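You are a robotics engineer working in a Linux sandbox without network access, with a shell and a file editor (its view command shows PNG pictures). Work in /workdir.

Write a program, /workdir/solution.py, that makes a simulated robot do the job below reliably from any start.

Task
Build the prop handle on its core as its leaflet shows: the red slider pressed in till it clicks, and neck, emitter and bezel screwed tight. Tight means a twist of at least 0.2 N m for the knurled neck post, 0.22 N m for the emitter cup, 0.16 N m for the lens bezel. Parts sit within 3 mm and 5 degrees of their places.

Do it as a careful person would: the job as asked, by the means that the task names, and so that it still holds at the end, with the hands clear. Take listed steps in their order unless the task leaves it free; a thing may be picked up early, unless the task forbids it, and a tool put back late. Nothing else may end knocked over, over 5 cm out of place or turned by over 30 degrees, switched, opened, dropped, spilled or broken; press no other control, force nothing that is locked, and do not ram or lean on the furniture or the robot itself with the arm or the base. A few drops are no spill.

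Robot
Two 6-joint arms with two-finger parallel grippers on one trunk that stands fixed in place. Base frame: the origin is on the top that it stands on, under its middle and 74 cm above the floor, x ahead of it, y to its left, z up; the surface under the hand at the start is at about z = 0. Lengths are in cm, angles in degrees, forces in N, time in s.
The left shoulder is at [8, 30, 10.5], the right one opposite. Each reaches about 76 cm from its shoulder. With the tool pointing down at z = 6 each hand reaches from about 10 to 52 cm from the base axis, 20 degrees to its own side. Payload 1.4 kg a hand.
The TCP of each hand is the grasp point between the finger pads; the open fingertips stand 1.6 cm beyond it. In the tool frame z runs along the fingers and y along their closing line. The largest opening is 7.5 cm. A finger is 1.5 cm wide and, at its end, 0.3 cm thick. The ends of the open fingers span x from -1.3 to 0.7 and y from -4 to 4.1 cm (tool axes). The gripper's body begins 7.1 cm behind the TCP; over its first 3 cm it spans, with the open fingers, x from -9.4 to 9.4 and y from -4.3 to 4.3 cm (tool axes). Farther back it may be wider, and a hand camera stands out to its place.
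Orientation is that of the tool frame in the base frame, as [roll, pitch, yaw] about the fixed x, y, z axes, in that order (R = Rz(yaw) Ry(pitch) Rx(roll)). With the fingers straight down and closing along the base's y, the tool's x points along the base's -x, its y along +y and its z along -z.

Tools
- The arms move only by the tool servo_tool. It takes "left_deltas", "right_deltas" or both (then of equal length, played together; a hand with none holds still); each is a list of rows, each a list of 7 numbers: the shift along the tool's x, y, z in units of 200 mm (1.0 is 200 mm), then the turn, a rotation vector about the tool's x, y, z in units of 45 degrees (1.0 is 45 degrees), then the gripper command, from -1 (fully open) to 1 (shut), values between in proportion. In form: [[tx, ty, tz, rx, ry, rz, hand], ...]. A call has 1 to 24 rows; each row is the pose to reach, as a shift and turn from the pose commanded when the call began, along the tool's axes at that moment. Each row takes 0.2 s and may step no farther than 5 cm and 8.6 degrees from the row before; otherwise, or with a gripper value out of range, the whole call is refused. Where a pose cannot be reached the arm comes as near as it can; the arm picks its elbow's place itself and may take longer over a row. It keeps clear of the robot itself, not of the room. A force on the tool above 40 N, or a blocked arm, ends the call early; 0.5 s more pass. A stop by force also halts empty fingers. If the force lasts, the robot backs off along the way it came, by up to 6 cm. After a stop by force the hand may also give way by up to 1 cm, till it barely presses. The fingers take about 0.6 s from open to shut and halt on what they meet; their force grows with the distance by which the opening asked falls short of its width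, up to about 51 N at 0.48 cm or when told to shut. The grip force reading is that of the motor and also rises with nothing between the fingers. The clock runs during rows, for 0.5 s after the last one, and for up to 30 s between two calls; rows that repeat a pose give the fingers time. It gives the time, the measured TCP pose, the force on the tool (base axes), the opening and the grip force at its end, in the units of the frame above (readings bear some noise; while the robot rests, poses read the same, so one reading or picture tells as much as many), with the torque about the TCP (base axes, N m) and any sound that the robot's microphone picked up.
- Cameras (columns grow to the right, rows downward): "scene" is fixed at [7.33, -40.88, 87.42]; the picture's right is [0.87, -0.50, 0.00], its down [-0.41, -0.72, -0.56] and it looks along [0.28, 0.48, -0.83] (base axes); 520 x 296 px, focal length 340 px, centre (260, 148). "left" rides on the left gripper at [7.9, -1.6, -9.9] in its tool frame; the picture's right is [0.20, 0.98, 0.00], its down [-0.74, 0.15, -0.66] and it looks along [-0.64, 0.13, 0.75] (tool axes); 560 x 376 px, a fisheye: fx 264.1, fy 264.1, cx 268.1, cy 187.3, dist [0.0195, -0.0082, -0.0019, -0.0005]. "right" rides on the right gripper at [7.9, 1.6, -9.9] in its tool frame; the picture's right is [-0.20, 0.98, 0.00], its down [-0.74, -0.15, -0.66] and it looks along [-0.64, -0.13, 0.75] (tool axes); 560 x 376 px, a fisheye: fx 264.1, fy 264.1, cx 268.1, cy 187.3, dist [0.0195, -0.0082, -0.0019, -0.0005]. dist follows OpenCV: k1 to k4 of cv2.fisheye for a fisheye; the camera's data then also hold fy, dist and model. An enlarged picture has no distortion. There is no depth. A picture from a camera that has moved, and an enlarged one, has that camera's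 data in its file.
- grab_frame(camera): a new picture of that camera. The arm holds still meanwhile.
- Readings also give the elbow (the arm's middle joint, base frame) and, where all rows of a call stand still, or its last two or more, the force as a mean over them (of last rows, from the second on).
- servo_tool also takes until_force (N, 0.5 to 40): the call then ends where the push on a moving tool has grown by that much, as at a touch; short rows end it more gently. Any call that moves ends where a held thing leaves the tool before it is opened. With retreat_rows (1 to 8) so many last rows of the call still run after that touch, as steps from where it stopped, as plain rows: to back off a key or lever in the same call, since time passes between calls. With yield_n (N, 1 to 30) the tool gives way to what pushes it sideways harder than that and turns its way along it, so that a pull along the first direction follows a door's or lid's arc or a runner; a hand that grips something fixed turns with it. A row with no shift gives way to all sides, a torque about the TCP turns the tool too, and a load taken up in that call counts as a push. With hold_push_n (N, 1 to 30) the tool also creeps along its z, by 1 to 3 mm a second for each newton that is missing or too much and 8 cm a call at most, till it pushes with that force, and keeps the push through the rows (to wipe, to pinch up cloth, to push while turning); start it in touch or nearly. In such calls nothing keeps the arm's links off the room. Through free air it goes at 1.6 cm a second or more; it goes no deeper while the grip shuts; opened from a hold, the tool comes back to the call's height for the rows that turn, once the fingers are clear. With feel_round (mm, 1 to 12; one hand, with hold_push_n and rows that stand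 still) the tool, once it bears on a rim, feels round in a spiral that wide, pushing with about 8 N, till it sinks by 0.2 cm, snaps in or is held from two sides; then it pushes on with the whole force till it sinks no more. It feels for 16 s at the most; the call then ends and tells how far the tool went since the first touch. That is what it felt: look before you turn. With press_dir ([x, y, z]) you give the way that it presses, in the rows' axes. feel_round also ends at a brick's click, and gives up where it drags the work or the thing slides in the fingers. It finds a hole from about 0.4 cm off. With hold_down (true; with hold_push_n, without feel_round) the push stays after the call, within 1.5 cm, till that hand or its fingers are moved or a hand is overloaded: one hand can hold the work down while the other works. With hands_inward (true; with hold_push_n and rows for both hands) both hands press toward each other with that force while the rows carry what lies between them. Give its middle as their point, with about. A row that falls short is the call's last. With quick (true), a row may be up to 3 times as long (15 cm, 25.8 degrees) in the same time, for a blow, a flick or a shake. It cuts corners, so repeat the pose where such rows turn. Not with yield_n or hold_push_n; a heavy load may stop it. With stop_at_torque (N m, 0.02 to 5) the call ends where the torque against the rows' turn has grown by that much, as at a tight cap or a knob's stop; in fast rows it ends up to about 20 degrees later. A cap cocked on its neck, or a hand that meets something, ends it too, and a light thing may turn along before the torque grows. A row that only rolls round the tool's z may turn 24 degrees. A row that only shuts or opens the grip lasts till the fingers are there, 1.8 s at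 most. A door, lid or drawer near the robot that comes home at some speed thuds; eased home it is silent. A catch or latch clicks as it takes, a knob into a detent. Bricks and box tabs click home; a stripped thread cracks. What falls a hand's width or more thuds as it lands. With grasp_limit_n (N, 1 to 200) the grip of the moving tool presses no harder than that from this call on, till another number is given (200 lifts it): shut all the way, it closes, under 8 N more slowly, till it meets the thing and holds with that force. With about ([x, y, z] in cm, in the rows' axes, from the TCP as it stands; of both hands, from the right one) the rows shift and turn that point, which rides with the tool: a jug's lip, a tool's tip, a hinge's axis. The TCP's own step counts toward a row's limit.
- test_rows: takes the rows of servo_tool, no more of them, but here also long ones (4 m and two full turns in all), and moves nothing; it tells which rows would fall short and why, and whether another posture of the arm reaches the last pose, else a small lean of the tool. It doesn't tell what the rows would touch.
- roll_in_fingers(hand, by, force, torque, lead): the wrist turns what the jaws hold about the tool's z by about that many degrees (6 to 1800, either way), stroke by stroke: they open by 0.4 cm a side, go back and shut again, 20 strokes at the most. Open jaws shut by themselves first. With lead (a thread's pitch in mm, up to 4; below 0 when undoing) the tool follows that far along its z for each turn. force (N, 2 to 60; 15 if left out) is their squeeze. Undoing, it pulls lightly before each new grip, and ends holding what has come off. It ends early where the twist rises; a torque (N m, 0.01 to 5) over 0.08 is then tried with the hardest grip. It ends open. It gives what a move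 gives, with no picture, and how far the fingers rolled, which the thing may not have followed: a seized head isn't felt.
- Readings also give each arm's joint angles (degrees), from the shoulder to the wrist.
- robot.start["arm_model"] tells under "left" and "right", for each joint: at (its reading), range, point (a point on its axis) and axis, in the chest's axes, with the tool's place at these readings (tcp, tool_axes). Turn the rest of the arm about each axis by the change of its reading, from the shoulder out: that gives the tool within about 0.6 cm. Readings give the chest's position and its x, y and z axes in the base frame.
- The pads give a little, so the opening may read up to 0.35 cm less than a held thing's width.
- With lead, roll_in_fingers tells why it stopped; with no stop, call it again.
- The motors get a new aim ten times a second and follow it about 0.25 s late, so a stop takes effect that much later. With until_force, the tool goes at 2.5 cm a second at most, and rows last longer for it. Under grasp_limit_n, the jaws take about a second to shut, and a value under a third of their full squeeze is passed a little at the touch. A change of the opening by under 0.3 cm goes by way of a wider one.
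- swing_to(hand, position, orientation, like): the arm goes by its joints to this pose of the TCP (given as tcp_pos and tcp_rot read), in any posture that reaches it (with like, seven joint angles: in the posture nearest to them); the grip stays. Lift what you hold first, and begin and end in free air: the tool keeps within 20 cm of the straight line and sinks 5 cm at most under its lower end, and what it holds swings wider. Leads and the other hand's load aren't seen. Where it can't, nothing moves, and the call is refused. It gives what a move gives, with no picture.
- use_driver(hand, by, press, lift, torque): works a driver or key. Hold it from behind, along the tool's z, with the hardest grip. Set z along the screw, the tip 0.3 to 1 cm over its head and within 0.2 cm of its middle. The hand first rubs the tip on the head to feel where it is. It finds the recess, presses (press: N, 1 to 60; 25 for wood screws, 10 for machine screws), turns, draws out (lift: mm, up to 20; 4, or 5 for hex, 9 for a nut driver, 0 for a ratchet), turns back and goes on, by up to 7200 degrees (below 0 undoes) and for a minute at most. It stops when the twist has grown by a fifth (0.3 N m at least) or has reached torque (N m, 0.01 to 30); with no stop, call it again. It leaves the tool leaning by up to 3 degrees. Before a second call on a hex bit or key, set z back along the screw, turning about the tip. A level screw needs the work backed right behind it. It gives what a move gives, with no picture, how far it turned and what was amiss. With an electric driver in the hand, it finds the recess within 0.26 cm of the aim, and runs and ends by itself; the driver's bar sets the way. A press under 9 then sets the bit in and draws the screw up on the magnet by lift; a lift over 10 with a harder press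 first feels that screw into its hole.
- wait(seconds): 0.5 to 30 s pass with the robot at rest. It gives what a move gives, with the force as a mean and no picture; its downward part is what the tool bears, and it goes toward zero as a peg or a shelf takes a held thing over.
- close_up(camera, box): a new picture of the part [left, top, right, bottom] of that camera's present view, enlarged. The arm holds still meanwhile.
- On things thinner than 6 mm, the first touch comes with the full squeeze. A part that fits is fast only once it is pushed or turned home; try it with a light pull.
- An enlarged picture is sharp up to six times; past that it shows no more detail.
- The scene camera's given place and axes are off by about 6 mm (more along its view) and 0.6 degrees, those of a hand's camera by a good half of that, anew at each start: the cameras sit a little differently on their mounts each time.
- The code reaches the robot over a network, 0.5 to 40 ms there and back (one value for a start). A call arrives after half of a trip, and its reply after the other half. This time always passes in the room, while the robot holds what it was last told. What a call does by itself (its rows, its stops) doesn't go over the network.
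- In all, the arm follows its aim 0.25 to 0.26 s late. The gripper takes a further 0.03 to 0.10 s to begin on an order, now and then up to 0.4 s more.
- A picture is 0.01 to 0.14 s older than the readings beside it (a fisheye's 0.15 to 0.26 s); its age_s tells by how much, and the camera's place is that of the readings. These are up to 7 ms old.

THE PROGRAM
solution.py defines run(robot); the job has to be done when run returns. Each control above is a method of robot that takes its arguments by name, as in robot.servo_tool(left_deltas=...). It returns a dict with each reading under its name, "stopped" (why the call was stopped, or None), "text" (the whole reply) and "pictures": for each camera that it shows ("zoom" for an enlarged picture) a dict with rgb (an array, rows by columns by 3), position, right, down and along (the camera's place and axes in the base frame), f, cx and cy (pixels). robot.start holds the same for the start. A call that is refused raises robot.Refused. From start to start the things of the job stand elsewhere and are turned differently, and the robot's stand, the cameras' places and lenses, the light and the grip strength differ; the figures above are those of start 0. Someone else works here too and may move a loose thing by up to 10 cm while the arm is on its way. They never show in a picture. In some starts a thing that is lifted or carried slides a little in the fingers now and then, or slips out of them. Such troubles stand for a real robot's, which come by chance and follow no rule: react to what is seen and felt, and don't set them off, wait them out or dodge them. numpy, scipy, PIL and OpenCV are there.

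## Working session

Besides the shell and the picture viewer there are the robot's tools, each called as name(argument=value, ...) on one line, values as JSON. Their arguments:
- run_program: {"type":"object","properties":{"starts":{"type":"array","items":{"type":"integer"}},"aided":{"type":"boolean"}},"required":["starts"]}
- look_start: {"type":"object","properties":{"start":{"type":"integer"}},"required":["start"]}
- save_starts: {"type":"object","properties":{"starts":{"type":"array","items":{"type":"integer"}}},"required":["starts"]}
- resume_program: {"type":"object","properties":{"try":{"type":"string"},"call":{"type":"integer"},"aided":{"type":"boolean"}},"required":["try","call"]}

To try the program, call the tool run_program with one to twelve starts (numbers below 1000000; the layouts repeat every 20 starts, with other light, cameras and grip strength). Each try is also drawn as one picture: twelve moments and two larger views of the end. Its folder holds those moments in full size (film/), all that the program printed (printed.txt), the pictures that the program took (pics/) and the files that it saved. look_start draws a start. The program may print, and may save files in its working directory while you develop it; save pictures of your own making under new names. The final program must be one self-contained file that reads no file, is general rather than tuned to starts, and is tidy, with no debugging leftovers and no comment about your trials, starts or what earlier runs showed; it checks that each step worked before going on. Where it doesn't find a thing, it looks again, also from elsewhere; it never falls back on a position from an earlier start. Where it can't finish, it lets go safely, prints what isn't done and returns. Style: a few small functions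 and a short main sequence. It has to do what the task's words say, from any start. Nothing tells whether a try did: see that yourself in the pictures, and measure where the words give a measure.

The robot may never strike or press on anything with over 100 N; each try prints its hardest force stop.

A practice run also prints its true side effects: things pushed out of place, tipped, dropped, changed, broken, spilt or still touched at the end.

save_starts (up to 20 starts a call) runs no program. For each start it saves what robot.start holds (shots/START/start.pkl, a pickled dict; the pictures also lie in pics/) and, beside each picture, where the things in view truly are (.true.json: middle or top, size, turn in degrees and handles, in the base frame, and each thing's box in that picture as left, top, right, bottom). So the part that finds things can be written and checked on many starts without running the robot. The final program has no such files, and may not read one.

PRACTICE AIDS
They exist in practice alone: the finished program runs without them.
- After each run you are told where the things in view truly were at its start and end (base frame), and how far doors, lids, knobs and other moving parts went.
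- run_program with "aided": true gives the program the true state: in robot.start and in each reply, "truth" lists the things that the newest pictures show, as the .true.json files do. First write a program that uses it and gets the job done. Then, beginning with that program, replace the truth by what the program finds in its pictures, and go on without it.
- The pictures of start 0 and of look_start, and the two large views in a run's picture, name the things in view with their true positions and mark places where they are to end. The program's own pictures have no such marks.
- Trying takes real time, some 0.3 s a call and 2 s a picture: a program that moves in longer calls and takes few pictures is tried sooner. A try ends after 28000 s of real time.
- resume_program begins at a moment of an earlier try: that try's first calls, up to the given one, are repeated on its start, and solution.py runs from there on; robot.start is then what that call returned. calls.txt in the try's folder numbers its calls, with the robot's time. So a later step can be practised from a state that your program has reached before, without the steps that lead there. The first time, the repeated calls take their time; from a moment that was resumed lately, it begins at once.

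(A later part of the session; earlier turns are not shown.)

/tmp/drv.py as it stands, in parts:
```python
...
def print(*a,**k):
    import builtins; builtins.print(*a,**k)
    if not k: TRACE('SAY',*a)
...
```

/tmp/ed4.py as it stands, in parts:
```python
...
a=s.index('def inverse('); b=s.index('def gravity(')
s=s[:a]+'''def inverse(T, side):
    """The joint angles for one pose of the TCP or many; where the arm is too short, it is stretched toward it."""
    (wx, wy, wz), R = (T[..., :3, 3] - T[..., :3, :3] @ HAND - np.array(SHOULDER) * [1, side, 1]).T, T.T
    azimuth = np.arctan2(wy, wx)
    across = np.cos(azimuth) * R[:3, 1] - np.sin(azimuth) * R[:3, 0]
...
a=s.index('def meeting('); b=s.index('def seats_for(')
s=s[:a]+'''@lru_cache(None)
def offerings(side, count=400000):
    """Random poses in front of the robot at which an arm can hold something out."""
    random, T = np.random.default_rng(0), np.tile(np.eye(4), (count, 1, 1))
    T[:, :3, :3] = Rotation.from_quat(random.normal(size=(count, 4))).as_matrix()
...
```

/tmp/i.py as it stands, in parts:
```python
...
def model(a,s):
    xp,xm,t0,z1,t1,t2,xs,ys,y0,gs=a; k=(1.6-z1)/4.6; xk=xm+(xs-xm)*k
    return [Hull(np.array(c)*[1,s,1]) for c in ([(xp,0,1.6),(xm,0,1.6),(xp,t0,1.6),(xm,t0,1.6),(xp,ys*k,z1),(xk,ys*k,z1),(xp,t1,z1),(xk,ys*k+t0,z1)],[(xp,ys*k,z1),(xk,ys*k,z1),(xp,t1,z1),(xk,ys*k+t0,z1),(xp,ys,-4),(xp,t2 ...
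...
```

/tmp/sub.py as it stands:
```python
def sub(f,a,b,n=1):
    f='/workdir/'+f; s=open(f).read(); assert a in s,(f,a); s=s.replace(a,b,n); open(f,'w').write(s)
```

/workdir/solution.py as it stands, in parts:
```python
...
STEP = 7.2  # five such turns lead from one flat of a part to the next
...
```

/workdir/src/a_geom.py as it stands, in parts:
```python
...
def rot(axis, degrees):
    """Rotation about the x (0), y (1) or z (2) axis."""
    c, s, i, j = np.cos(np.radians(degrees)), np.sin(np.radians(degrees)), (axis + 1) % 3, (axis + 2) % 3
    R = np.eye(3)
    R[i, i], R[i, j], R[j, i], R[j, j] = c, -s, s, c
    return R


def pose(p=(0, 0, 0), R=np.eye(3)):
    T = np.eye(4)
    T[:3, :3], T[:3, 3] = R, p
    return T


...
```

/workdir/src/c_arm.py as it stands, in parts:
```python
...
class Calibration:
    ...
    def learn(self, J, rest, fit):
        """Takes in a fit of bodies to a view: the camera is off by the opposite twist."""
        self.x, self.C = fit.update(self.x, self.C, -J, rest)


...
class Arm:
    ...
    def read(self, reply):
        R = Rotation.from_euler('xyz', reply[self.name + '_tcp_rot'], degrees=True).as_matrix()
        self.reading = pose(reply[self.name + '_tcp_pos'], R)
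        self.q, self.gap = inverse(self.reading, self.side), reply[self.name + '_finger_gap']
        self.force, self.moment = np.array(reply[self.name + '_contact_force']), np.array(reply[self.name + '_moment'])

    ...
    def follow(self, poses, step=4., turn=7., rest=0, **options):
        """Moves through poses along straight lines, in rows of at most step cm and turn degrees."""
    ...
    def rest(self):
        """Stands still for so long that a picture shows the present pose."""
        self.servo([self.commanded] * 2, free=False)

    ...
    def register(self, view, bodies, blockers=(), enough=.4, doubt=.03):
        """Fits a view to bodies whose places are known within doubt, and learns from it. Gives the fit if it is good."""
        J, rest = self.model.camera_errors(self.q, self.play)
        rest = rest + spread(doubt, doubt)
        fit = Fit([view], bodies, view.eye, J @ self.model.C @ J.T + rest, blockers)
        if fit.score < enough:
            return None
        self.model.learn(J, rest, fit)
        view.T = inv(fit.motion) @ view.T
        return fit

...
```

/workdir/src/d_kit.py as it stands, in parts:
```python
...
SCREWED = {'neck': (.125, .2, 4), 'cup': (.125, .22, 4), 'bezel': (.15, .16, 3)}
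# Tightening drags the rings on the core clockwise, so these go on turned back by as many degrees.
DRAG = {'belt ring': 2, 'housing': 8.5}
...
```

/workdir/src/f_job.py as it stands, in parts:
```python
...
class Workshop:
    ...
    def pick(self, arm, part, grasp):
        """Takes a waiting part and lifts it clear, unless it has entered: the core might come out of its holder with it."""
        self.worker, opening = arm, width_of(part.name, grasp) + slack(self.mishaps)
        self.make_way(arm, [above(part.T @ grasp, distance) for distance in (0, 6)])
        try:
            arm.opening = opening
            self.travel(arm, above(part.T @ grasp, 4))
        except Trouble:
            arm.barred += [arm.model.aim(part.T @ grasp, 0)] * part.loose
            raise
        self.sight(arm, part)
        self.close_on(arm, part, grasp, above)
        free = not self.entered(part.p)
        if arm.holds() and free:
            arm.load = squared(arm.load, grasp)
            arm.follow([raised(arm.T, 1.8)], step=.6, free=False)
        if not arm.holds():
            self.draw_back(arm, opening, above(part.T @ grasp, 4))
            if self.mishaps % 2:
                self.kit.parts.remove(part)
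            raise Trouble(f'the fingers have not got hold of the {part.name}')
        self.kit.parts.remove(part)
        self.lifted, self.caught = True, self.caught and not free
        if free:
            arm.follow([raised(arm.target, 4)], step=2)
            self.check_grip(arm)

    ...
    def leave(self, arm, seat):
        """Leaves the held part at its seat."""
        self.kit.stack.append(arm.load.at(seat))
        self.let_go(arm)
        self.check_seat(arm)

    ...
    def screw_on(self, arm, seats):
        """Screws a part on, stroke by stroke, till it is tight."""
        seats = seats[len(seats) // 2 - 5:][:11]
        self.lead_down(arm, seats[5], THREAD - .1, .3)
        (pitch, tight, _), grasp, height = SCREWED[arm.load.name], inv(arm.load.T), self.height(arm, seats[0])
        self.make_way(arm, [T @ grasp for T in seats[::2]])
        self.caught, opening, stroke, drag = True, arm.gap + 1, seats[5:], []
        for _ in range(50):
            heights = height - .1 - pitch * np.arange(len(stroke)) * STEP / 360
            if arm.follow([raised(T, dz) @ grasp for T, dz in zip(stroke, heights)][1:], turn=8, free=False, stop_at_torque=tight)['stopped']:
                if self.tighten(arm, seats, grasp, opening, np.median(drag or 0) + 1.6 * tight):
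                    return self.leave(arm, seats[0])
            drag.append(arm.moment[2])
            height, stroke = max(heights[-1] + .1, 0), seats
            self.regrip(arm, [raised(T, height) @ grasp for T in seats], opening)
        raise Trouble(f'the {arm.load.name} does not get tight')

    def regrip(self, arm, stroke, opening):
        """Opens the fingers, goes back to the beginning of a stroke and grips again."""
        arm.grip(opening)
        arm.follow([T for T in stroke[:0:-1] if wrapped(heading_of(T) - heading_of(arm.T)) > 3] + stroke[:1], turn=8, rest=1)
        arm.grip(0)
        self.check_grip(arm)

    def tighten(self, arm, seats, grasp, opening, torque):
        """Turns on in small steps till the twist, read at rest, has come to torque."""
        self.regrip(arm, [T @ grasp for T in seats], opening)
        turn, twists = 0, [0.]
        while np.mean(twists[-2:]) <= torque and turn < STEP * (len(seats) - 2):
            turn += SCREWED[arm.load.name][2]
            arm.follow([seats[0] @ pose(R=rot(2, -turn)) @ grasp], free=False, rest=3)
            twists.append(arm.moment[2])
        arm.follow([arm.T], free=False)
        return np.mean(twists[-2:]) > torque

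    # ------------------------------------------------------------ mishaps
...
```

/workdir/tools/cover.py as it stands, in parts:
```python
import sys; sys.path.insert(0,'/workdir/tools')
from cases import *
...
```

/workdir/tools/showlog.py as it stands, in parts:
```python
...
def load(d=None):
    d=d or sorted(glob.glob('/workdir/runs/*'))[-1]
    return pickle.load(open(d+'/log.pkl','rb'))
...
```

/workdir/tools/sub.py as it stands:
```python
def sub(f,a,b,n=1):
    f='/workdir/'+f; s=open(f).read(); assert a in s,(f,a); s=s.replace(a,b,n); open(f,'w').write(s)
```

View /workdir/v/three.png

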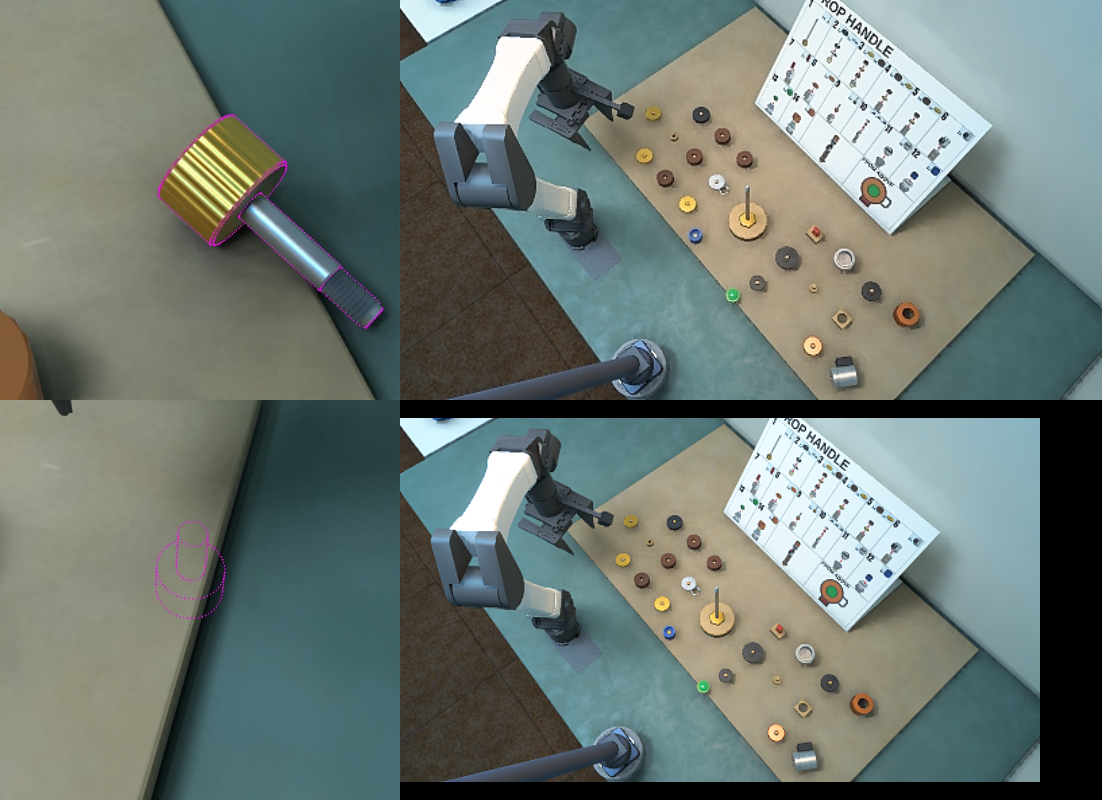

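```bash
cd /workdir && ls runs/048_start12/pics | grep png | awk -F_ '$1>300' | tr '\n' ' '; python3 -c "
import cv2,numpy as np,glob
fs=[f for f in sorted(glob.glob('runs/048_start12/pics/*right.png')) if int(f.split('/')[-1][:3])>320][:6]; print(fs)
ims=[cv2.imread(f)[::-1,::-1] for f in fs]
cv2.imwrite('v/three.png',np.vstack([np.hstack(ims[:3]),np.hstack(ims[3:6])]))"
```

```text
307_zoom.png 310_zoom.png 323_zoom.png 324_zoom.png 328_zoom.png 335_right.png 336_zoom.png 338_right.png 339_zoom.png 342_right.png 344_right.png 346_right.png 348_right.png 350_right.png 353_right.png 355_right.png 357_right.png 362_left.png 364_left.png 366_left.png 368_left.png 370_left.png 372_left.png 374_left.png 376_right.png 379_right.png 381_right.png 383_right.png 386_right.png 388_right.png 390_right.png 392_right.png 397_left.png 399_left.png 401_left.png 403_left.png 405_left.png 407_left.png 409_right.png 411_right.png 413_right.png 415_right.png 417_right.png 420_right.png 422_right.png 424_right.png 426_right.png 428_right.png 433_left.png 435_left.png 437_left.png 440_left.png 442_left.png 444_left.png 446_left.png 448_right.png 450_right.png 452_right.png 454_right.png 456_right.png 458_right.png 460_right.png 462_right.png 467_left.png 469_left.png 471_left.png 473_left.png 475_left.png 477_left.png 479_left.png 481_right.png 483_right.png 485_right.png 487_right.png 490_right.png 492_right.png 494_right.png 496_right.png 500_left.png 502_left.png 504_left.png 506_left.png 508_left.png 510_left.png 512_right.png 515_right.png 517_right.png 519_right.png 521_right.png 523_right.png 525_right.png 528_right.png 533_left.png 535_left.png 537_left.png 539_left.png 542_left.png 544_left.png 546_left.png 547_scene.png ['runs/048_start12/pics/335_right.png', 'runs/048_start12/pics/338_right.png',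 'runs/048_start12/pics/342_right.png', 'runs/048_start12/pics/344_right.png', 'runs/048_start12/pics/346_right.png', 'runs/048_start12/pics/348_right.png']
```

View /workdir/v/three.png

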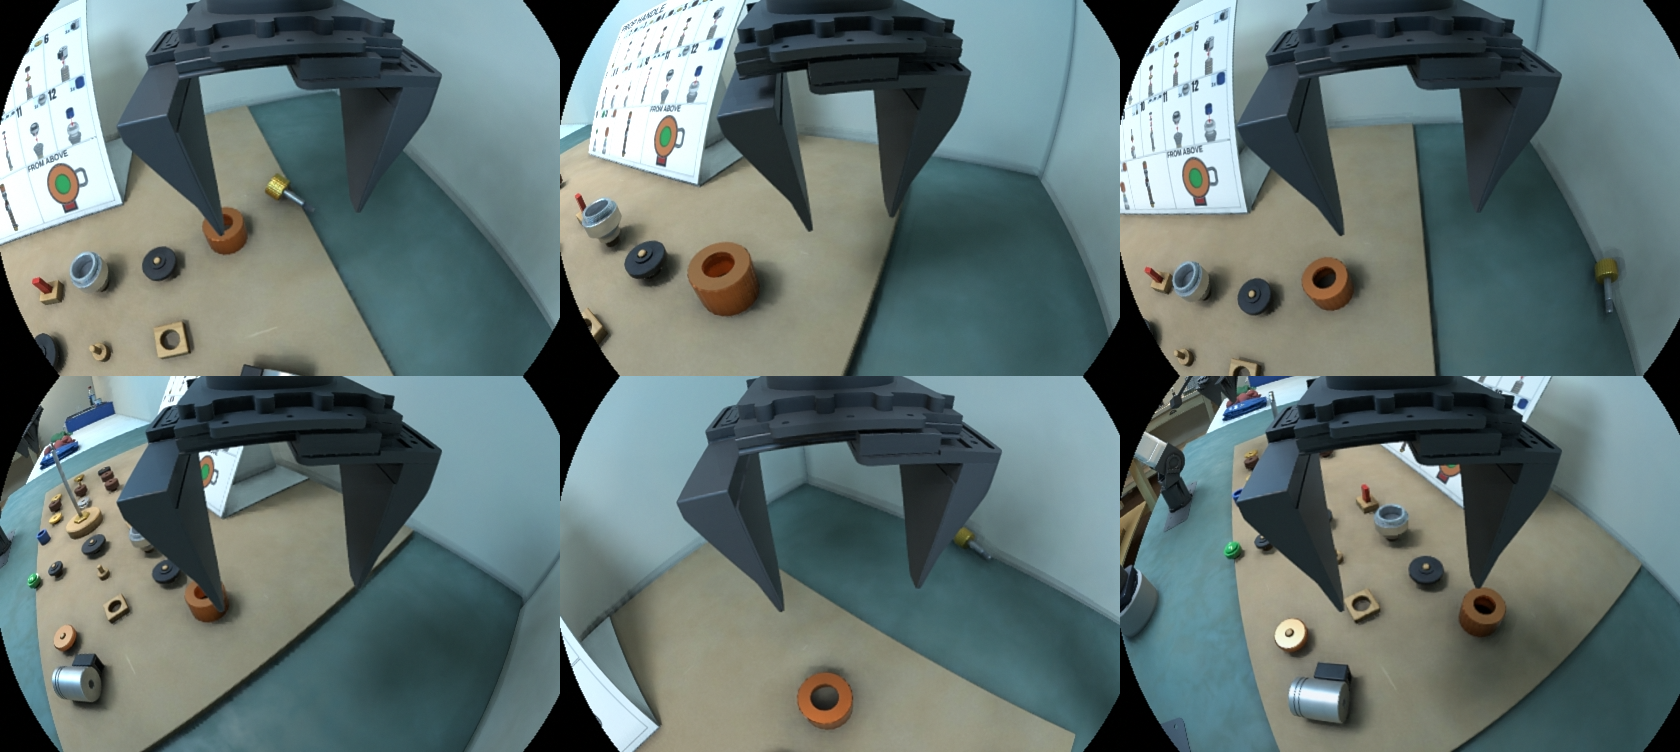

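```bash
cd /workdir && cat > /tmp/ed.py <<'E'
import sys; sys.path.insert(0,'/workdir/tools')
from sub import sub
sub('src/f_job.py','''                if self.tighten(arm, seats, grasp, opening, np.median(drag or 0) + 1.6 * tight):
                    return self.leave(arm, seats[0])
''','''                reached = self.tighten(arm, seats, grasp, opening, np.median(drag or 0))
                if reached > TO_SPARE * tight:
                    print(f'The {arm.load.name} is tight, at {reached:.2f} N m.')
                    return self.leave(arm, seats[0])
''')
sub('src/f_job.py','''    def tighten(self, arm, seats, grasp, opening, torque):
        """Turns on in small steps till the twist, read at rest, has come to torque."""
        self.regrip(arm, [T @ grasp for T in seats], opening)
        turn, twists = 0, [0.]
        while np.mean(twists[-2:]) <= torque and turn < STEP * (len(seats) - 2):
            turn += SCREWED[arm.load.name][2]
            arm.follow([seats[0] @ pose(R=rot(2, -turn)) @ grasp], free=False, rest=3)
            twists.append(arm.moment[2])
        arm.follow([arm.T], free=False)
        return np.mean(twists[-2:]) > torque
''','''    def tighten(self, arm, seats, grasp, opening, drag):
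        """Turns on in small steps till the part is tight or the stroke ends. Gives the twist beyond the drag, as read at rest."""
        self.regrip(arm, [T @ grasp for T in seats], opening)
        (_, tight, step), turn, twists = SCREWED[arm.load.name], 0, [0.]
        while np.mean(twists[-2:]) - drag <= TO_SPARE * tight and turn < STEP * (len(seats) - 2):
            turn += step
            arm.follow([seats[0] @ pose(R=rot(2, -turn)) @ grasp], free=False, rest=3)
            twists.append(arm.moment[2])
        arm.follow([arm.T], free=False)
        return np.mean(twists[-2:]) - drag
''')
sub('src/f_job.py','''        self.caught = True
        self.leave(arm, seats[0])''','''        print(f'The {arm.load.name} has clicked.')
        self.caught = True
        self.leave(arm, seats[0])''')
sub('src/d_kit.py','''# Tightening drags''','''TO_SPARE = 1.6  # the twist is read through the joints' friction, so it has to be so many times the least
# Tightening drags''')
sub('src/c_arm.py','''            self.model.learn(J, rest, fit)
        return fit.score > .3
''','''            self.model.learn(J, rest, fit)
''')
E
python3 /tmp/ed.py; cat src/*.py > solution.py; python3 - <<'E'
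import ast,re,collections
s=open('/workdir/solution.py').read(); t=ast.parse(s)
names=[n.name for n in ast.walk(t) if isinstance(n,(ast.FunctionDef,ast.ClassDef))]+[x.id for n in t.body if isinstance(n,ast.Assign) for x in ast.walk(n.targets[0]) if isinstance(x,ast.Name)]+[a.asname or a.name for n in t.body if isinstance(n,(ast.Import,ast.ImportFrom)) for a in n.names]
print('unused',[n for n in names if len(re.findall(r'\b'+n+r'\b',s))<2])
print('longest',sorted([(n.end_lineno-n.lineno,n.name) for n in ast.walk(t) if isinstance(n,ast.FunctionDef)])[-6:], max(map(len,s.split('\n'))))
E
grep -n -i "start\b\|trial\|debug\|open(\|pickle\|truth" solution.py | cut -c1-150; sed -n 25,186p src/a_geom.py; cat src/b_vision.py
```

```text
unused ['run']
longest [(20, 'route'), (20, 'strangers'), (21, 'check_seat'), (22, 'search'), (22, 'servo'), (25, 'pick')] 145
358:        trials = [self.refine(x, (reach, reach * .7, reach * .5), 6) for x in starts]
359:        best = max(trials, key=lambda trial: trial[2] - .002 * trial[0] @ self.stiffness @ trial[0])
557:        self.read(robot.start)
559:        self.fisheye = View(robot.start['pictures'][name])
965:def evidence(trial):
967:    return trial[1].count * (trial[1].score - (.38 if trial[0].tilt < 30 else .44))
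981:    trials, random = [refit(view, part, .3, 5, blockers) for part in parts], np.random.default_rng(0)
983:        for (part, _), turn in product(sorted(trials, key=evidence)[-count:], turns):
985:            trials.append(refit(view, part.at(nudge @ part.T @ twist([0, 0, 0, np.radians(turn), 0, 0], part.height / 2 * UP)), .3, 5, blockers))
986:    return max(trials, key=evidence)
1006:        trial = improved(small, [guess], blockers, 2, (0, 0))
1007:        best = trial if doubtful(view, best[0]) or evidence(trial) > .7 * evidence(best) else best
1217:        if all(clear(T) for start in (2, 0, 1, 3) for T in poses[start::4]):
1286:                trials = [(Fit([view], Kit(guess).landmarks(), view.eye, C, arm.fingers()), guess) for guess in guesses]
1287:                fit, guess = max(trials, key=lambda trial: trial[0].score)
1514:        start = raised(seats[len(seats) // 2], height)
1515:        work = [raised(start, dz) @ grasp for dz in (0, 4, -min(9, height))]
1520:            self.travel(arm, raised(start, 2.5) @ inv(arm.load.T), rest=0)
1521:        self.watch(self.other(arm), start[:3, 3], work)

def unit(v):
    return v / (np.linalg.norm(v, axis=-1, keepdims=True) + 1e-12)


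def rotv(v):
    return Rotation.from_rotvec(v).as_matrix()


def rot(axis, degrees):
    """Rotation about the x (0), y (1) or z (2) axis."""
    c, s, i, j = np.cos(np.radians(degrees)), np.sin(np.radians(degrees)), (axis + 1) % 3, (axis + 2) % 3
    R = np.eye(3)
    R[i, i], R[i, j], R[j, i], R[j, j] = c, -s, s, c
    return R


def pose(p=(0, 0, 0), R=np.eye(3)):
    T = np.eye(4)
    T[:3, :3], T[:3, 3] = R, p
    return T


def inv(T):
    return pose(-T[:3, 3] @ T[:3, :3], T[:3, :3].T)


def apply(T, points):
    return np.asarray(points, float) @ T[:3, :3].T + T[:3, 3]


def raised(T, dz):
    return pose(dz * UP) @ T


def twist(x, origin):
    """The motion that turns by x[3:] about origin and shifts by x[:3]."""
    R = rotv(x[3:])
    return pose(origin + x[:3] - R @ origin, R)


def twist_between(A, B, origin=None):
    """The twist about origin (A's own, if none is given) that carries pose A to pose B."""
    D, origin = B @ inv(A), A[:3, 3] if origin is None else origin
    return np.r_[apply(D, origin) - origin, Rotation.from_matrix(D[:3, :3]).as_rotvec()]


def angle(u, v):
    return np.degrees(np.arccos(np.clip(unit(u) @ unit(v), -1, 1)))


def wrapped(degrees):
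    return (degrees + 180) % 360 - 180


def heading_of(T):
    """How far a pose is turned about the upright."""
    return np.degrees(np.arctan2(-T[0, 1], T[1, 1]))


def spread(shift, turn):
    """Covariance of a twist, from standard deviations in cm and degrees."""
    return np.diag(np.r_[np.ones(3) * shift, np.ones(3) * np.radians(turn)] ** 2 + 1e-10)


# ---------------------------------------------------------------- shapes

class Lathe:
    """A solid of revolution about z. Its profile of (radius, height) runs from the foot outward and up."""
    CELL = .02

    def __init__(self, *profile):
        self.profile = np.array(profile, float)
        self.steps = np.diff(self.profile, axis=0)
        self.lengths, self.normals = np.linalg.norm(self.steps, axis=1), unit(self.steps)[:, ::-1] * [1, -1]
        self.radius, self.top = self.profile.max(0)
        self.foot = self.profile[:, 1].min()
        self.middle, self.extent = (self.foot + self.top) / 2 * UP, np.hypot(self.radius, (self.top - self.foot) / 2)
        cells = np.round((self.profile - [0, self.foot - .1]) / self.CELL).astype(np.int32)
        self.mask = cv2.erode(cv2.fillPoly(np.zeros(cells.max(0)[::-1] + 6, np.uint8), [cells], 1), np.ones((3, 3)))

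    def edges(self, eye, step, fine):
        """Points (step apart) and tangents of the rims and flanks, without details smaller than fine."""
        points, tangents = [np.zeros((0, 3))], [np.zeros((0, 3))]
        for i, (r, z) in enumerate(self.profile[1:-1]):
            a = np.linspace(0, 2 * np.pi, max(8, int(2 * np.pi * r / step)), endpoint=False)
            out = np.c_[np.cos(a), np.sin(a)]
            facing = np.c_[out @ eye[:2] - r, np.full(len(a), eye[2] - z)] @ self.normals[i:i + 2].T > 0
            crease = self.lengths[i + 1] > fine and self.normals[i] @ self.normals[i + 1] < .8
            out = out[facing.any(1) if crease else facing[:, 0] != facing[:, 1]]
            points.append(np.c_[r * out, np.full(len(out), z)])
            tangents.append(np.c_[-out[:, 1], out[:, 0], np.zeros(len(out))])
        for i in np.flatnonzero((self.normals[:, 0] > .1) & (self.lengths > fine)):
            (r, z), (nr, nz), n = self.profile[i], self.normals[i], max(1, int(self.lengths[i] / step))
            cosine = (nr * r + nz * (z - eye[2])) / (nr * np.hypot(*eye[:2]) + 1e-9)
            rz = np.linspace(*self.profile[i:i + 2], 2 * n + 1)[1::2]
            for sign in (-1, 1) if abs(cosine) < 1 else ():
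                a = np.arctan2(eye[1], eye[0]) + sign * np.arccos(cosine)
                points.append(np.c_[rz[:, 0] * np.cos(a), rz[:, 0] * np.sin(a), rz[:, 1]])
                tangents.append(np.tile([-nz * np.cos(a), -nz * np.sin(a), nr], (n, 1)))
        return np.concatenate(points), np.concatenate(tangents)

    def hides(self, points, eye):
        d = unit(eye - points)
        a, b = (d[:, :2] ** 2).sum(1) + 1e-9, (points[:, :2] * d[:, :2]).sum(1)
        root = np.sqrt(np.maximum(b * b - a * ((points[:, :2] ** 2).sum(1) - self.radius ** 2), 0))
        ends = np.sort(([self.foot, self.top] - points[:, 2:]) / (d[:, 2:] + 1e-9), axis=1)
        near = np.maximum(np.maximum((-b - root) / a, ends[:, 0]), .05)
        far = np.minimum(np.minimum((-b + root) / a, ends[:, 1]), np.linalg.norm(eye - points, axis=1))
        hidden = far > near
        q = points[hidden, None] + d[hidden, None] * np.linspace(near[hidden], far[hidden], 24).T[..., None]
        hidden[hidden] = self.holds(q).any(1)
        return hidden

    def holds(self, points):
        cells = np.stack([points[..., 2] - self.foot + .1, np.hypot(points[..., 0], points[..., 1])], -1) / self.CELL
        cells = np.clip(np.round(cells).astype(int), 0, np.array(self.mask.shape) - 1)
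        return self.mask[cells[..., 0], cells[..., 1]] > 0

    def distance(self, points):
        offsets = np.c_[np.hypot(points[:, 0], points[:, 1]), points[:, 2]][:, None] - self.profile[:-1]
        along = ((offsets * self.steps).sum(2) / self.lengths ** 2).clip(0, 1)
        return np.linalg.norm(offsets - along[..., None] * self.steps, axis=2).min(1) * np.where(self.holds(points), -1, 1)


class Hull:
    """The convex solid round some corners. A hollow one only shows its edges and hides nothing."""

    def __init__(self, corners, hollow=False):
        self.corners, self.hollow = np.array(corners, float), hollow
        hull = ConvexHull(self.corners)
        self.planes, self.top = hull.equations, self.corners[:, 2].max()
        self.middle = self.corners.mean(0)
        self.extent = np.linalg.norm(self.corners - self.middle, axis=1).max()
        self.creases = [(f, g, np.delete(hull.simplices[f], k)) for f, others in enumerate(hull.neighbors)
                        for k, g in enumerate(others) if f < g and self.planes[f, :3] @ self.planes[g, :3] < .9999]

    def edges(self, eye, step, fine):
        points, tangents = [np.zeros((0, 3))], [np.zeros((0, 3))]
        facing = self.planes[:, :3] @ eye + self.planes[:, 3] > 0
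        for f, g, ends in self.creases:
            if facing[f] != facing[g] or facing[f] and self.planes[f, :3] @ self.planes[g, :3] < .6:
                a, b = self.corners[ends]
                n = max(1, int(np.linalg.norm(b - a) / step))
                points.append(np.linspace(a, b, 2 * n + 1)[1::2])
                tangents.append(np.tile(unit(b - a), (n, 1)))
        return np.concatenate(points), np.concatenate(tangents)

    def hides(self, points, eye):
        depth = -(points @ self.planes[:, :3].T + self.planes[:, 3]) - .01
        rate = (eye - points) @ self.planes[:, :3].T + 1e-12
        near = np.where(rate < 0, depth / rate, 0).max(1).clip(0)
        return (np.where(rate > 0, depth / rate, 1).min(1).clip(None, 1) > near) & (not self.hollow)

    def distance(self, points):
        return (points @ self.planes[:, :3].T + self.planes[:, 3]).max(-1)


def block(xs, ys, zs, hollow=False):
    return Hull([(x, y, z) for x in xs for y in ys for z in zs], hollow)


# ---------------------------------------------------------------- fitting shapes to pictures

class View:
    """A picture, its camera's pose T and its colour gradients."""

    def __init__(self, picture, T=None):
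        axes = np.array([picture[k] for k in ('right', 'down', 'along')]).T
        self.T = pose(picture['position'], Rotation.from_matrix(axes).as_matrix()) if T is None else T
        self.rgb, self.f, self.dist = picture['rgb'], picture['f'], picture.get('dist')
        self.centre, self.size = np.array([picture['cx'], picture['cy']]) - .5, np.array(self.rgb.shape[1::-1])
        self.tones = np.sqrt(self.rgb.astype(np.float32) / 255 + .02)
        self.gradients = self.slopes(self.tones, .8 if self.dist is not None else 1.2)

    @staticmethod
    def slopes(tones, blur):
        smooth = cv2.GaussianBlur(tones, (0, 0), blur)
        return cv2.Sobel(smooth, cv2.CV_32F, 1, 0) / 8, cv2.Sobel(smooth, cv2.CV_32F, 0, 1) / 8

    def shrunk(self, times):
        view = copy.copy(self)
        view.tones = cv2.resize(self.tones, None, fx=1 / times, fy=1 / times, interpolation=cv2.INTER_AREA)
        view.f, view.centre, view.size = self.f / times, (self.centre + .5) / times - .5, np.array(view.tones.shape[1::-1])
        view.gradients = self.slopes(view.tones, .8)
        return view

    @property
    def eye(self):
        return self.T[:3, 3]

    def bend(self, t):
        return 1 + sum(k * t ** (2 * i + 2) for i, k in enumerate(self.dist))

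    def project(self, points):
        v = (np.asarray(points, float) - self.eye) @ self.T[:3, :3]
        if self.dist is None:
            return v[..., :2] / np.maximum(v[..., 2:], 1e-3) * self.f + self.centre
        t = np.arctan2(np.linalg.norm(v[..., :2], axis=-1, keepdims=True), v[..., 2:]).clip(0, 1.6)
        return unit(v[..., :2]) * t * self.bend(t) * self.f + self.centre

    def ray(self, pixels):
        d = (np.asarray(pixels, float) - self.centre) / self.f
        if self.dist is None:
            return unit(np.concatenate([d, np.ones_like(d[..., :1])], -1)) @ self.T[:3, :3].T
        t = r = np.linalg.norm(d, axis=-1, keepdims=True)
        for _ in range(6):
            t = r / self.bend(t)
        return np.concatenate([unit(d) * np.sin(t), np.cos(t)], -1) @ self.T[:3, :3].T

    def shows(self, points, margin=4):
        u = self.project(points)
        inside = ((u > margin) & (u < self.size - margin)).all(-1)
        return inside if self.dist is None else inside & (np.linalg.norm(u - self.centre, axis=-1) < 1.05 * self.f)


def sample(image, pixels):
    grid = pixels.reshape(-1, pixels.shape[-2], 2).astype(np.float32)
    return cv2.remap(image, grid[..., 0], grid[..., 1], cv2.INTER_LINEAR).reshape(*pixels.shape[:-1], -1)


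def unhidden(view, points, bodies):
    keep = view.shows(points)
    for body in bodies:
        local = inv(body.T)
        for shape in body.shapes:
            keep[keep] = ~shape.hides(apply(local, points[keep]), apply(local, view.eye))
    return keep


def outline(view, bodies, blockers=(), spacing=3):
    """The bodies' visible edges: points, pixels, normals in the picture, and the index of the body."""
    rows = [np.zeros((0, 7))]
    for i, body in enumerate(bodies):
        eye = apply(inv(body.T), view.eye)
        pixel = np.linalg.norm(eye - [0, 0, np.clip(eye[2], 0, body.height)]) / view.f
        for shape in body.shapes:
            points, tangents = shape.edges(eye, spacing * pixel, 5 * pixel)
            rows.append(np.c_[apply(body.T, points), tangents @ body.T[:3, :3].T, np.full(len(points), i)])
    rows = np.concatenate(rows)
    rows = rows[unhidden(view, rows[:, :3], [*bodies, *blockers])]
    pixels = view.project(rows[:, :3])
    along = unit(view.project(rows[:, :3] + .01 * rows[:, 3:6]) - pixels)
    return rows[:, :3], pixels, along[:, ::-1] * [-1, 1], rows[:, 6].astype(int)


def nearest_edges(view, pixels, normals, reach):
    """How far along each normal the picture has an edge, and how clear it is (0 to 1)."""
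    steps = np.arange(-reach - .5, reach + .51, .5)
    gx, gy = (sample(g, pixels[:, None] + normals[:, None] * steps[:, None]) for g in view.gradients)
    nx, ny = normals[:, None, :1], normals[:, None, 1:]
    across, along = np.linalg.norm(gx * nx + gy * ny, axis=-1), np.linalg.norm(gx * ny - gy * nx, axis=-1)
    middle = across[:, 1:-1]
    peak = (middle >= across[:, :-2]) & (middle > across[:, 2:]) & (middle > 1.5 * along[:, 1:-1])
    i, j = np.arange(len(pixels)), (peak * middle / (middle + .015) * np.exp(-(steps[1:-1] / reach) ** 2)).argmax(1)
    a, b, c = across[i, j], across[i, j + 1], across[i, j + 2]
    return steps[j + 1] + peak[i, j] * .25 * (a - c) / np.minimum(a - 2 * b + c, -1e-9), peak[i, j] * b * b / (b * b + .01 ** 2)


class Matcher:
    """Slides outlines over the edges of a view that is shrunk so many times, by up to span of its pixels."""

    def __init__(self, view, shrink, span):
        gx, gy = view.shrunk(shrink).gradients
        xx, yy, xy = (gx * gx).sum(2), (gy * gy).sum(2), (gx * gy).sum(2)
        field = cv2.GaussianBlur(np.dstack([xx - yy, 2 * xy]) / (xx + yy + .012 ** 2)[..., None], (0, 0), 1.)
        field = np.pad(field.transpose(2, 0, 1), ((0, 0), (span, span + 1), (span, span + 1)))
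        self.shrink, self.windows = shrink, sliding_window_view(field, (2, 2 * span + 1, 2 * span + 1))[0]

    def match(self, pixels, normals):
        """How well the edges agree with an outline, at each shift."""
        x, y = np.round((pixels + .5) / self.shrink - .5).astype(int).T
        weights = np.c_[normals[:, 0] ** 2 - normals[:, 1] ** 2, 2 * normals[:, 0] * normals[:, 1]].astype(np.float32)
        return np.tensordot(weights, self.windows[y, x]) / (len(x) + 8)


class Fit:
    """The twist x about origin, of prior covariance C, that lays some bodies on their edges in some views.

    It gives the motion, what the edges tell about x (information), and the share found (score) of all edge points (count).
    """

    def __init__(self, views, bodies, origin, C, blockers=(), guesses=3):
        self.views, self.bodies, self.origin, self.C, self.blockers = views, bodies, origin, C, blockers
        self.stiffness = np.linalg.inv(C)
        starts, reach = self.search(guesses)
        trials = [self.refine(x, (reach, reach * .7, reach * .5), 6) for x in starts]
        best = max(trials, key=lambda trial: trial[2] - .002 * trial[0] @ self.stiffness @ trial[0])
        self.x, self.information, self.score, self.count = self.refine(best[0], (max(3, reach / 2), 3, 2.5), 3)
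        self.motion = twist(self.x, origin)

    def moved(self, x):
        return [body.at(twist(x, self.origin) @ body.T) for body in self.bodies]

    def shift_maps(self, view, root):
        """For each body in a view: its middle, the picture's shrink, and how well it matches at each shift."""
        points, pixels, normals, index = outline(view, self.bodies, self.blockers)
        if len(points) < 12:
            return []
        strays = [view.project(apply(twist(x, self.origin), points)) - pixels for x in root.T]
        stray = 3 * np.sqrt(np.square(strays).sum(0)).max(1).mean()
        shrink = int(np.clip(np.ceil(max(stray / 45, view.f / np.linalg.norm(points - view.eye, axis=1).mean() / 25)), 1, 5))
        matcher = Matcher(view, shrink, int(np.clip(stray / shrink, 4, 60)))
        owns = [np.flatnonzero(index == i)[::shrink] for i in np.flatnonzero(np.bincount(index) > 8)]
        return [(view, points[own].mean(0), shrink, matcher.match(pixels[own], normals[own]).clip(0) ** 2) for own in owns]

    def search(self, guesses):
        """A random search over the prior that narrows step by step; gives some distinct good twists."""
        root, random = np.linalg.cholesky(self.C), np.random.default_rng(0)
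        maps = [m for view in self.views for m in self.shift_maps(view, root)]
        if not maps:
            return [np.zeros(6)], 4
        z = random.normal(size=(8000, 6)) * 1.3
        widest = max(len(m[3]) for m in maps) / 90
        for k, slack in enumerate((7, 5, 3, 2, 1, 1, 0)):
            slack, x, shifts = int(slack * widest + .5), z @ root.T, []
            turns, score = rotv(x[:, 3:]), -.004 * (z ** 2).sum(1) * np.sqrt(len(maps))
            for view, middle, shrink, match in maps:
                shifts.append((view.project(turns @ (middle - self.origin) + self.origin + x[:, :3]) - view.project(middle)) / shrink)
                match = cv2.GaussianBlur(cv2.dilate(match, np.ones((2 * slack + 1,) * 2)), (0, 0), .3 + slack / 2)
                score += sample(match, shifts[-1][None] + len(match) // 2)[0, :, 0]
            order = np.argsort(-score)[:200]
            x, shifts = x[order], np.concatenate(shifts, 1)[order]
            z = np.r_[z[order], np.repeat(z[order], 15, 0) + random.normal(size=(3000, 6)) * .4 * .72 ** k]
        chosen = []
        for i in range(len(x)):
            if len(chosen) < guesses and all(np.abs(shifts[i] - shifts[j]).max() > 3 for j in chosen):
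                chosen.append(i)
        return x[chosen], 2 + 2 * max(m[2] for m in maps)

    def refine(self, x, reaches, spacing):
        """Robust least squares on the distances to the nearest edges."""
        for reach in reaches:
            rows = [np.zeros((0, 8))]
            for view in self.views:
                points, pixels, normals, _ = outline(view, self.moved(x), self.blockers, spacing)
                if len(points):
                    g = np.stack([((view.project(points + 1e-3 * e) - pixels) * normals).sum(1) for e in np.eye(3)], 1) / 1e-3
                    lever = np.cross(points - self.origin - x[:3], g)
                    rows.append(np.column_stack([g, lever, *nearest_edges(view, pixels, normals, max(reach, 2))]))
            rows = np.concatenate(rows)
            J, offset, clear, step = rows[:, :6], rows[:, 6], rows[:, 7], np.zeros(6)
            for _ in range(5):
                weight = clear / (1 + ((offset - J @ step) / (max(reach, 2) / 3)) ** 2) ** 2 * spacing / 12
                information = J.T @ (J * weight[:, None])
                step = np.linalg.solve(information + self.stiffness, J.T @ (weight * offset) - self.stiffness @ x)
            x = x + step
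        return x, information, (clear * (np.abs(offset - J @ step) < 1.2)).sum() / (len(J) + 5), len(J)

    def update(self, x, C, J, noise):
        """A Kalman step on a state x of covariance C, of which this fit has seen J times the error."""
        own = np.linalg.inv(self.information + 1e-3 * self.stiffness)
        gain = C @ J.T @ np.linalg.inv(J @ C @ J.T + noise + own)
        return x + gain @ (self.x + own @ self.stiffness @ self.x), C - gain @ J @ C
```

```bash
cd /workdir && cat src/*.py > solution.py && python3 -c "import solution" && cp -r src bak/src13 && cp solution.py bak/final_a.py && rm -rf runs/*/fits && md5sum solution.py && sync
```

```text
9810c5ab15546c4131ccf602ea9d65ae  solution.py
```

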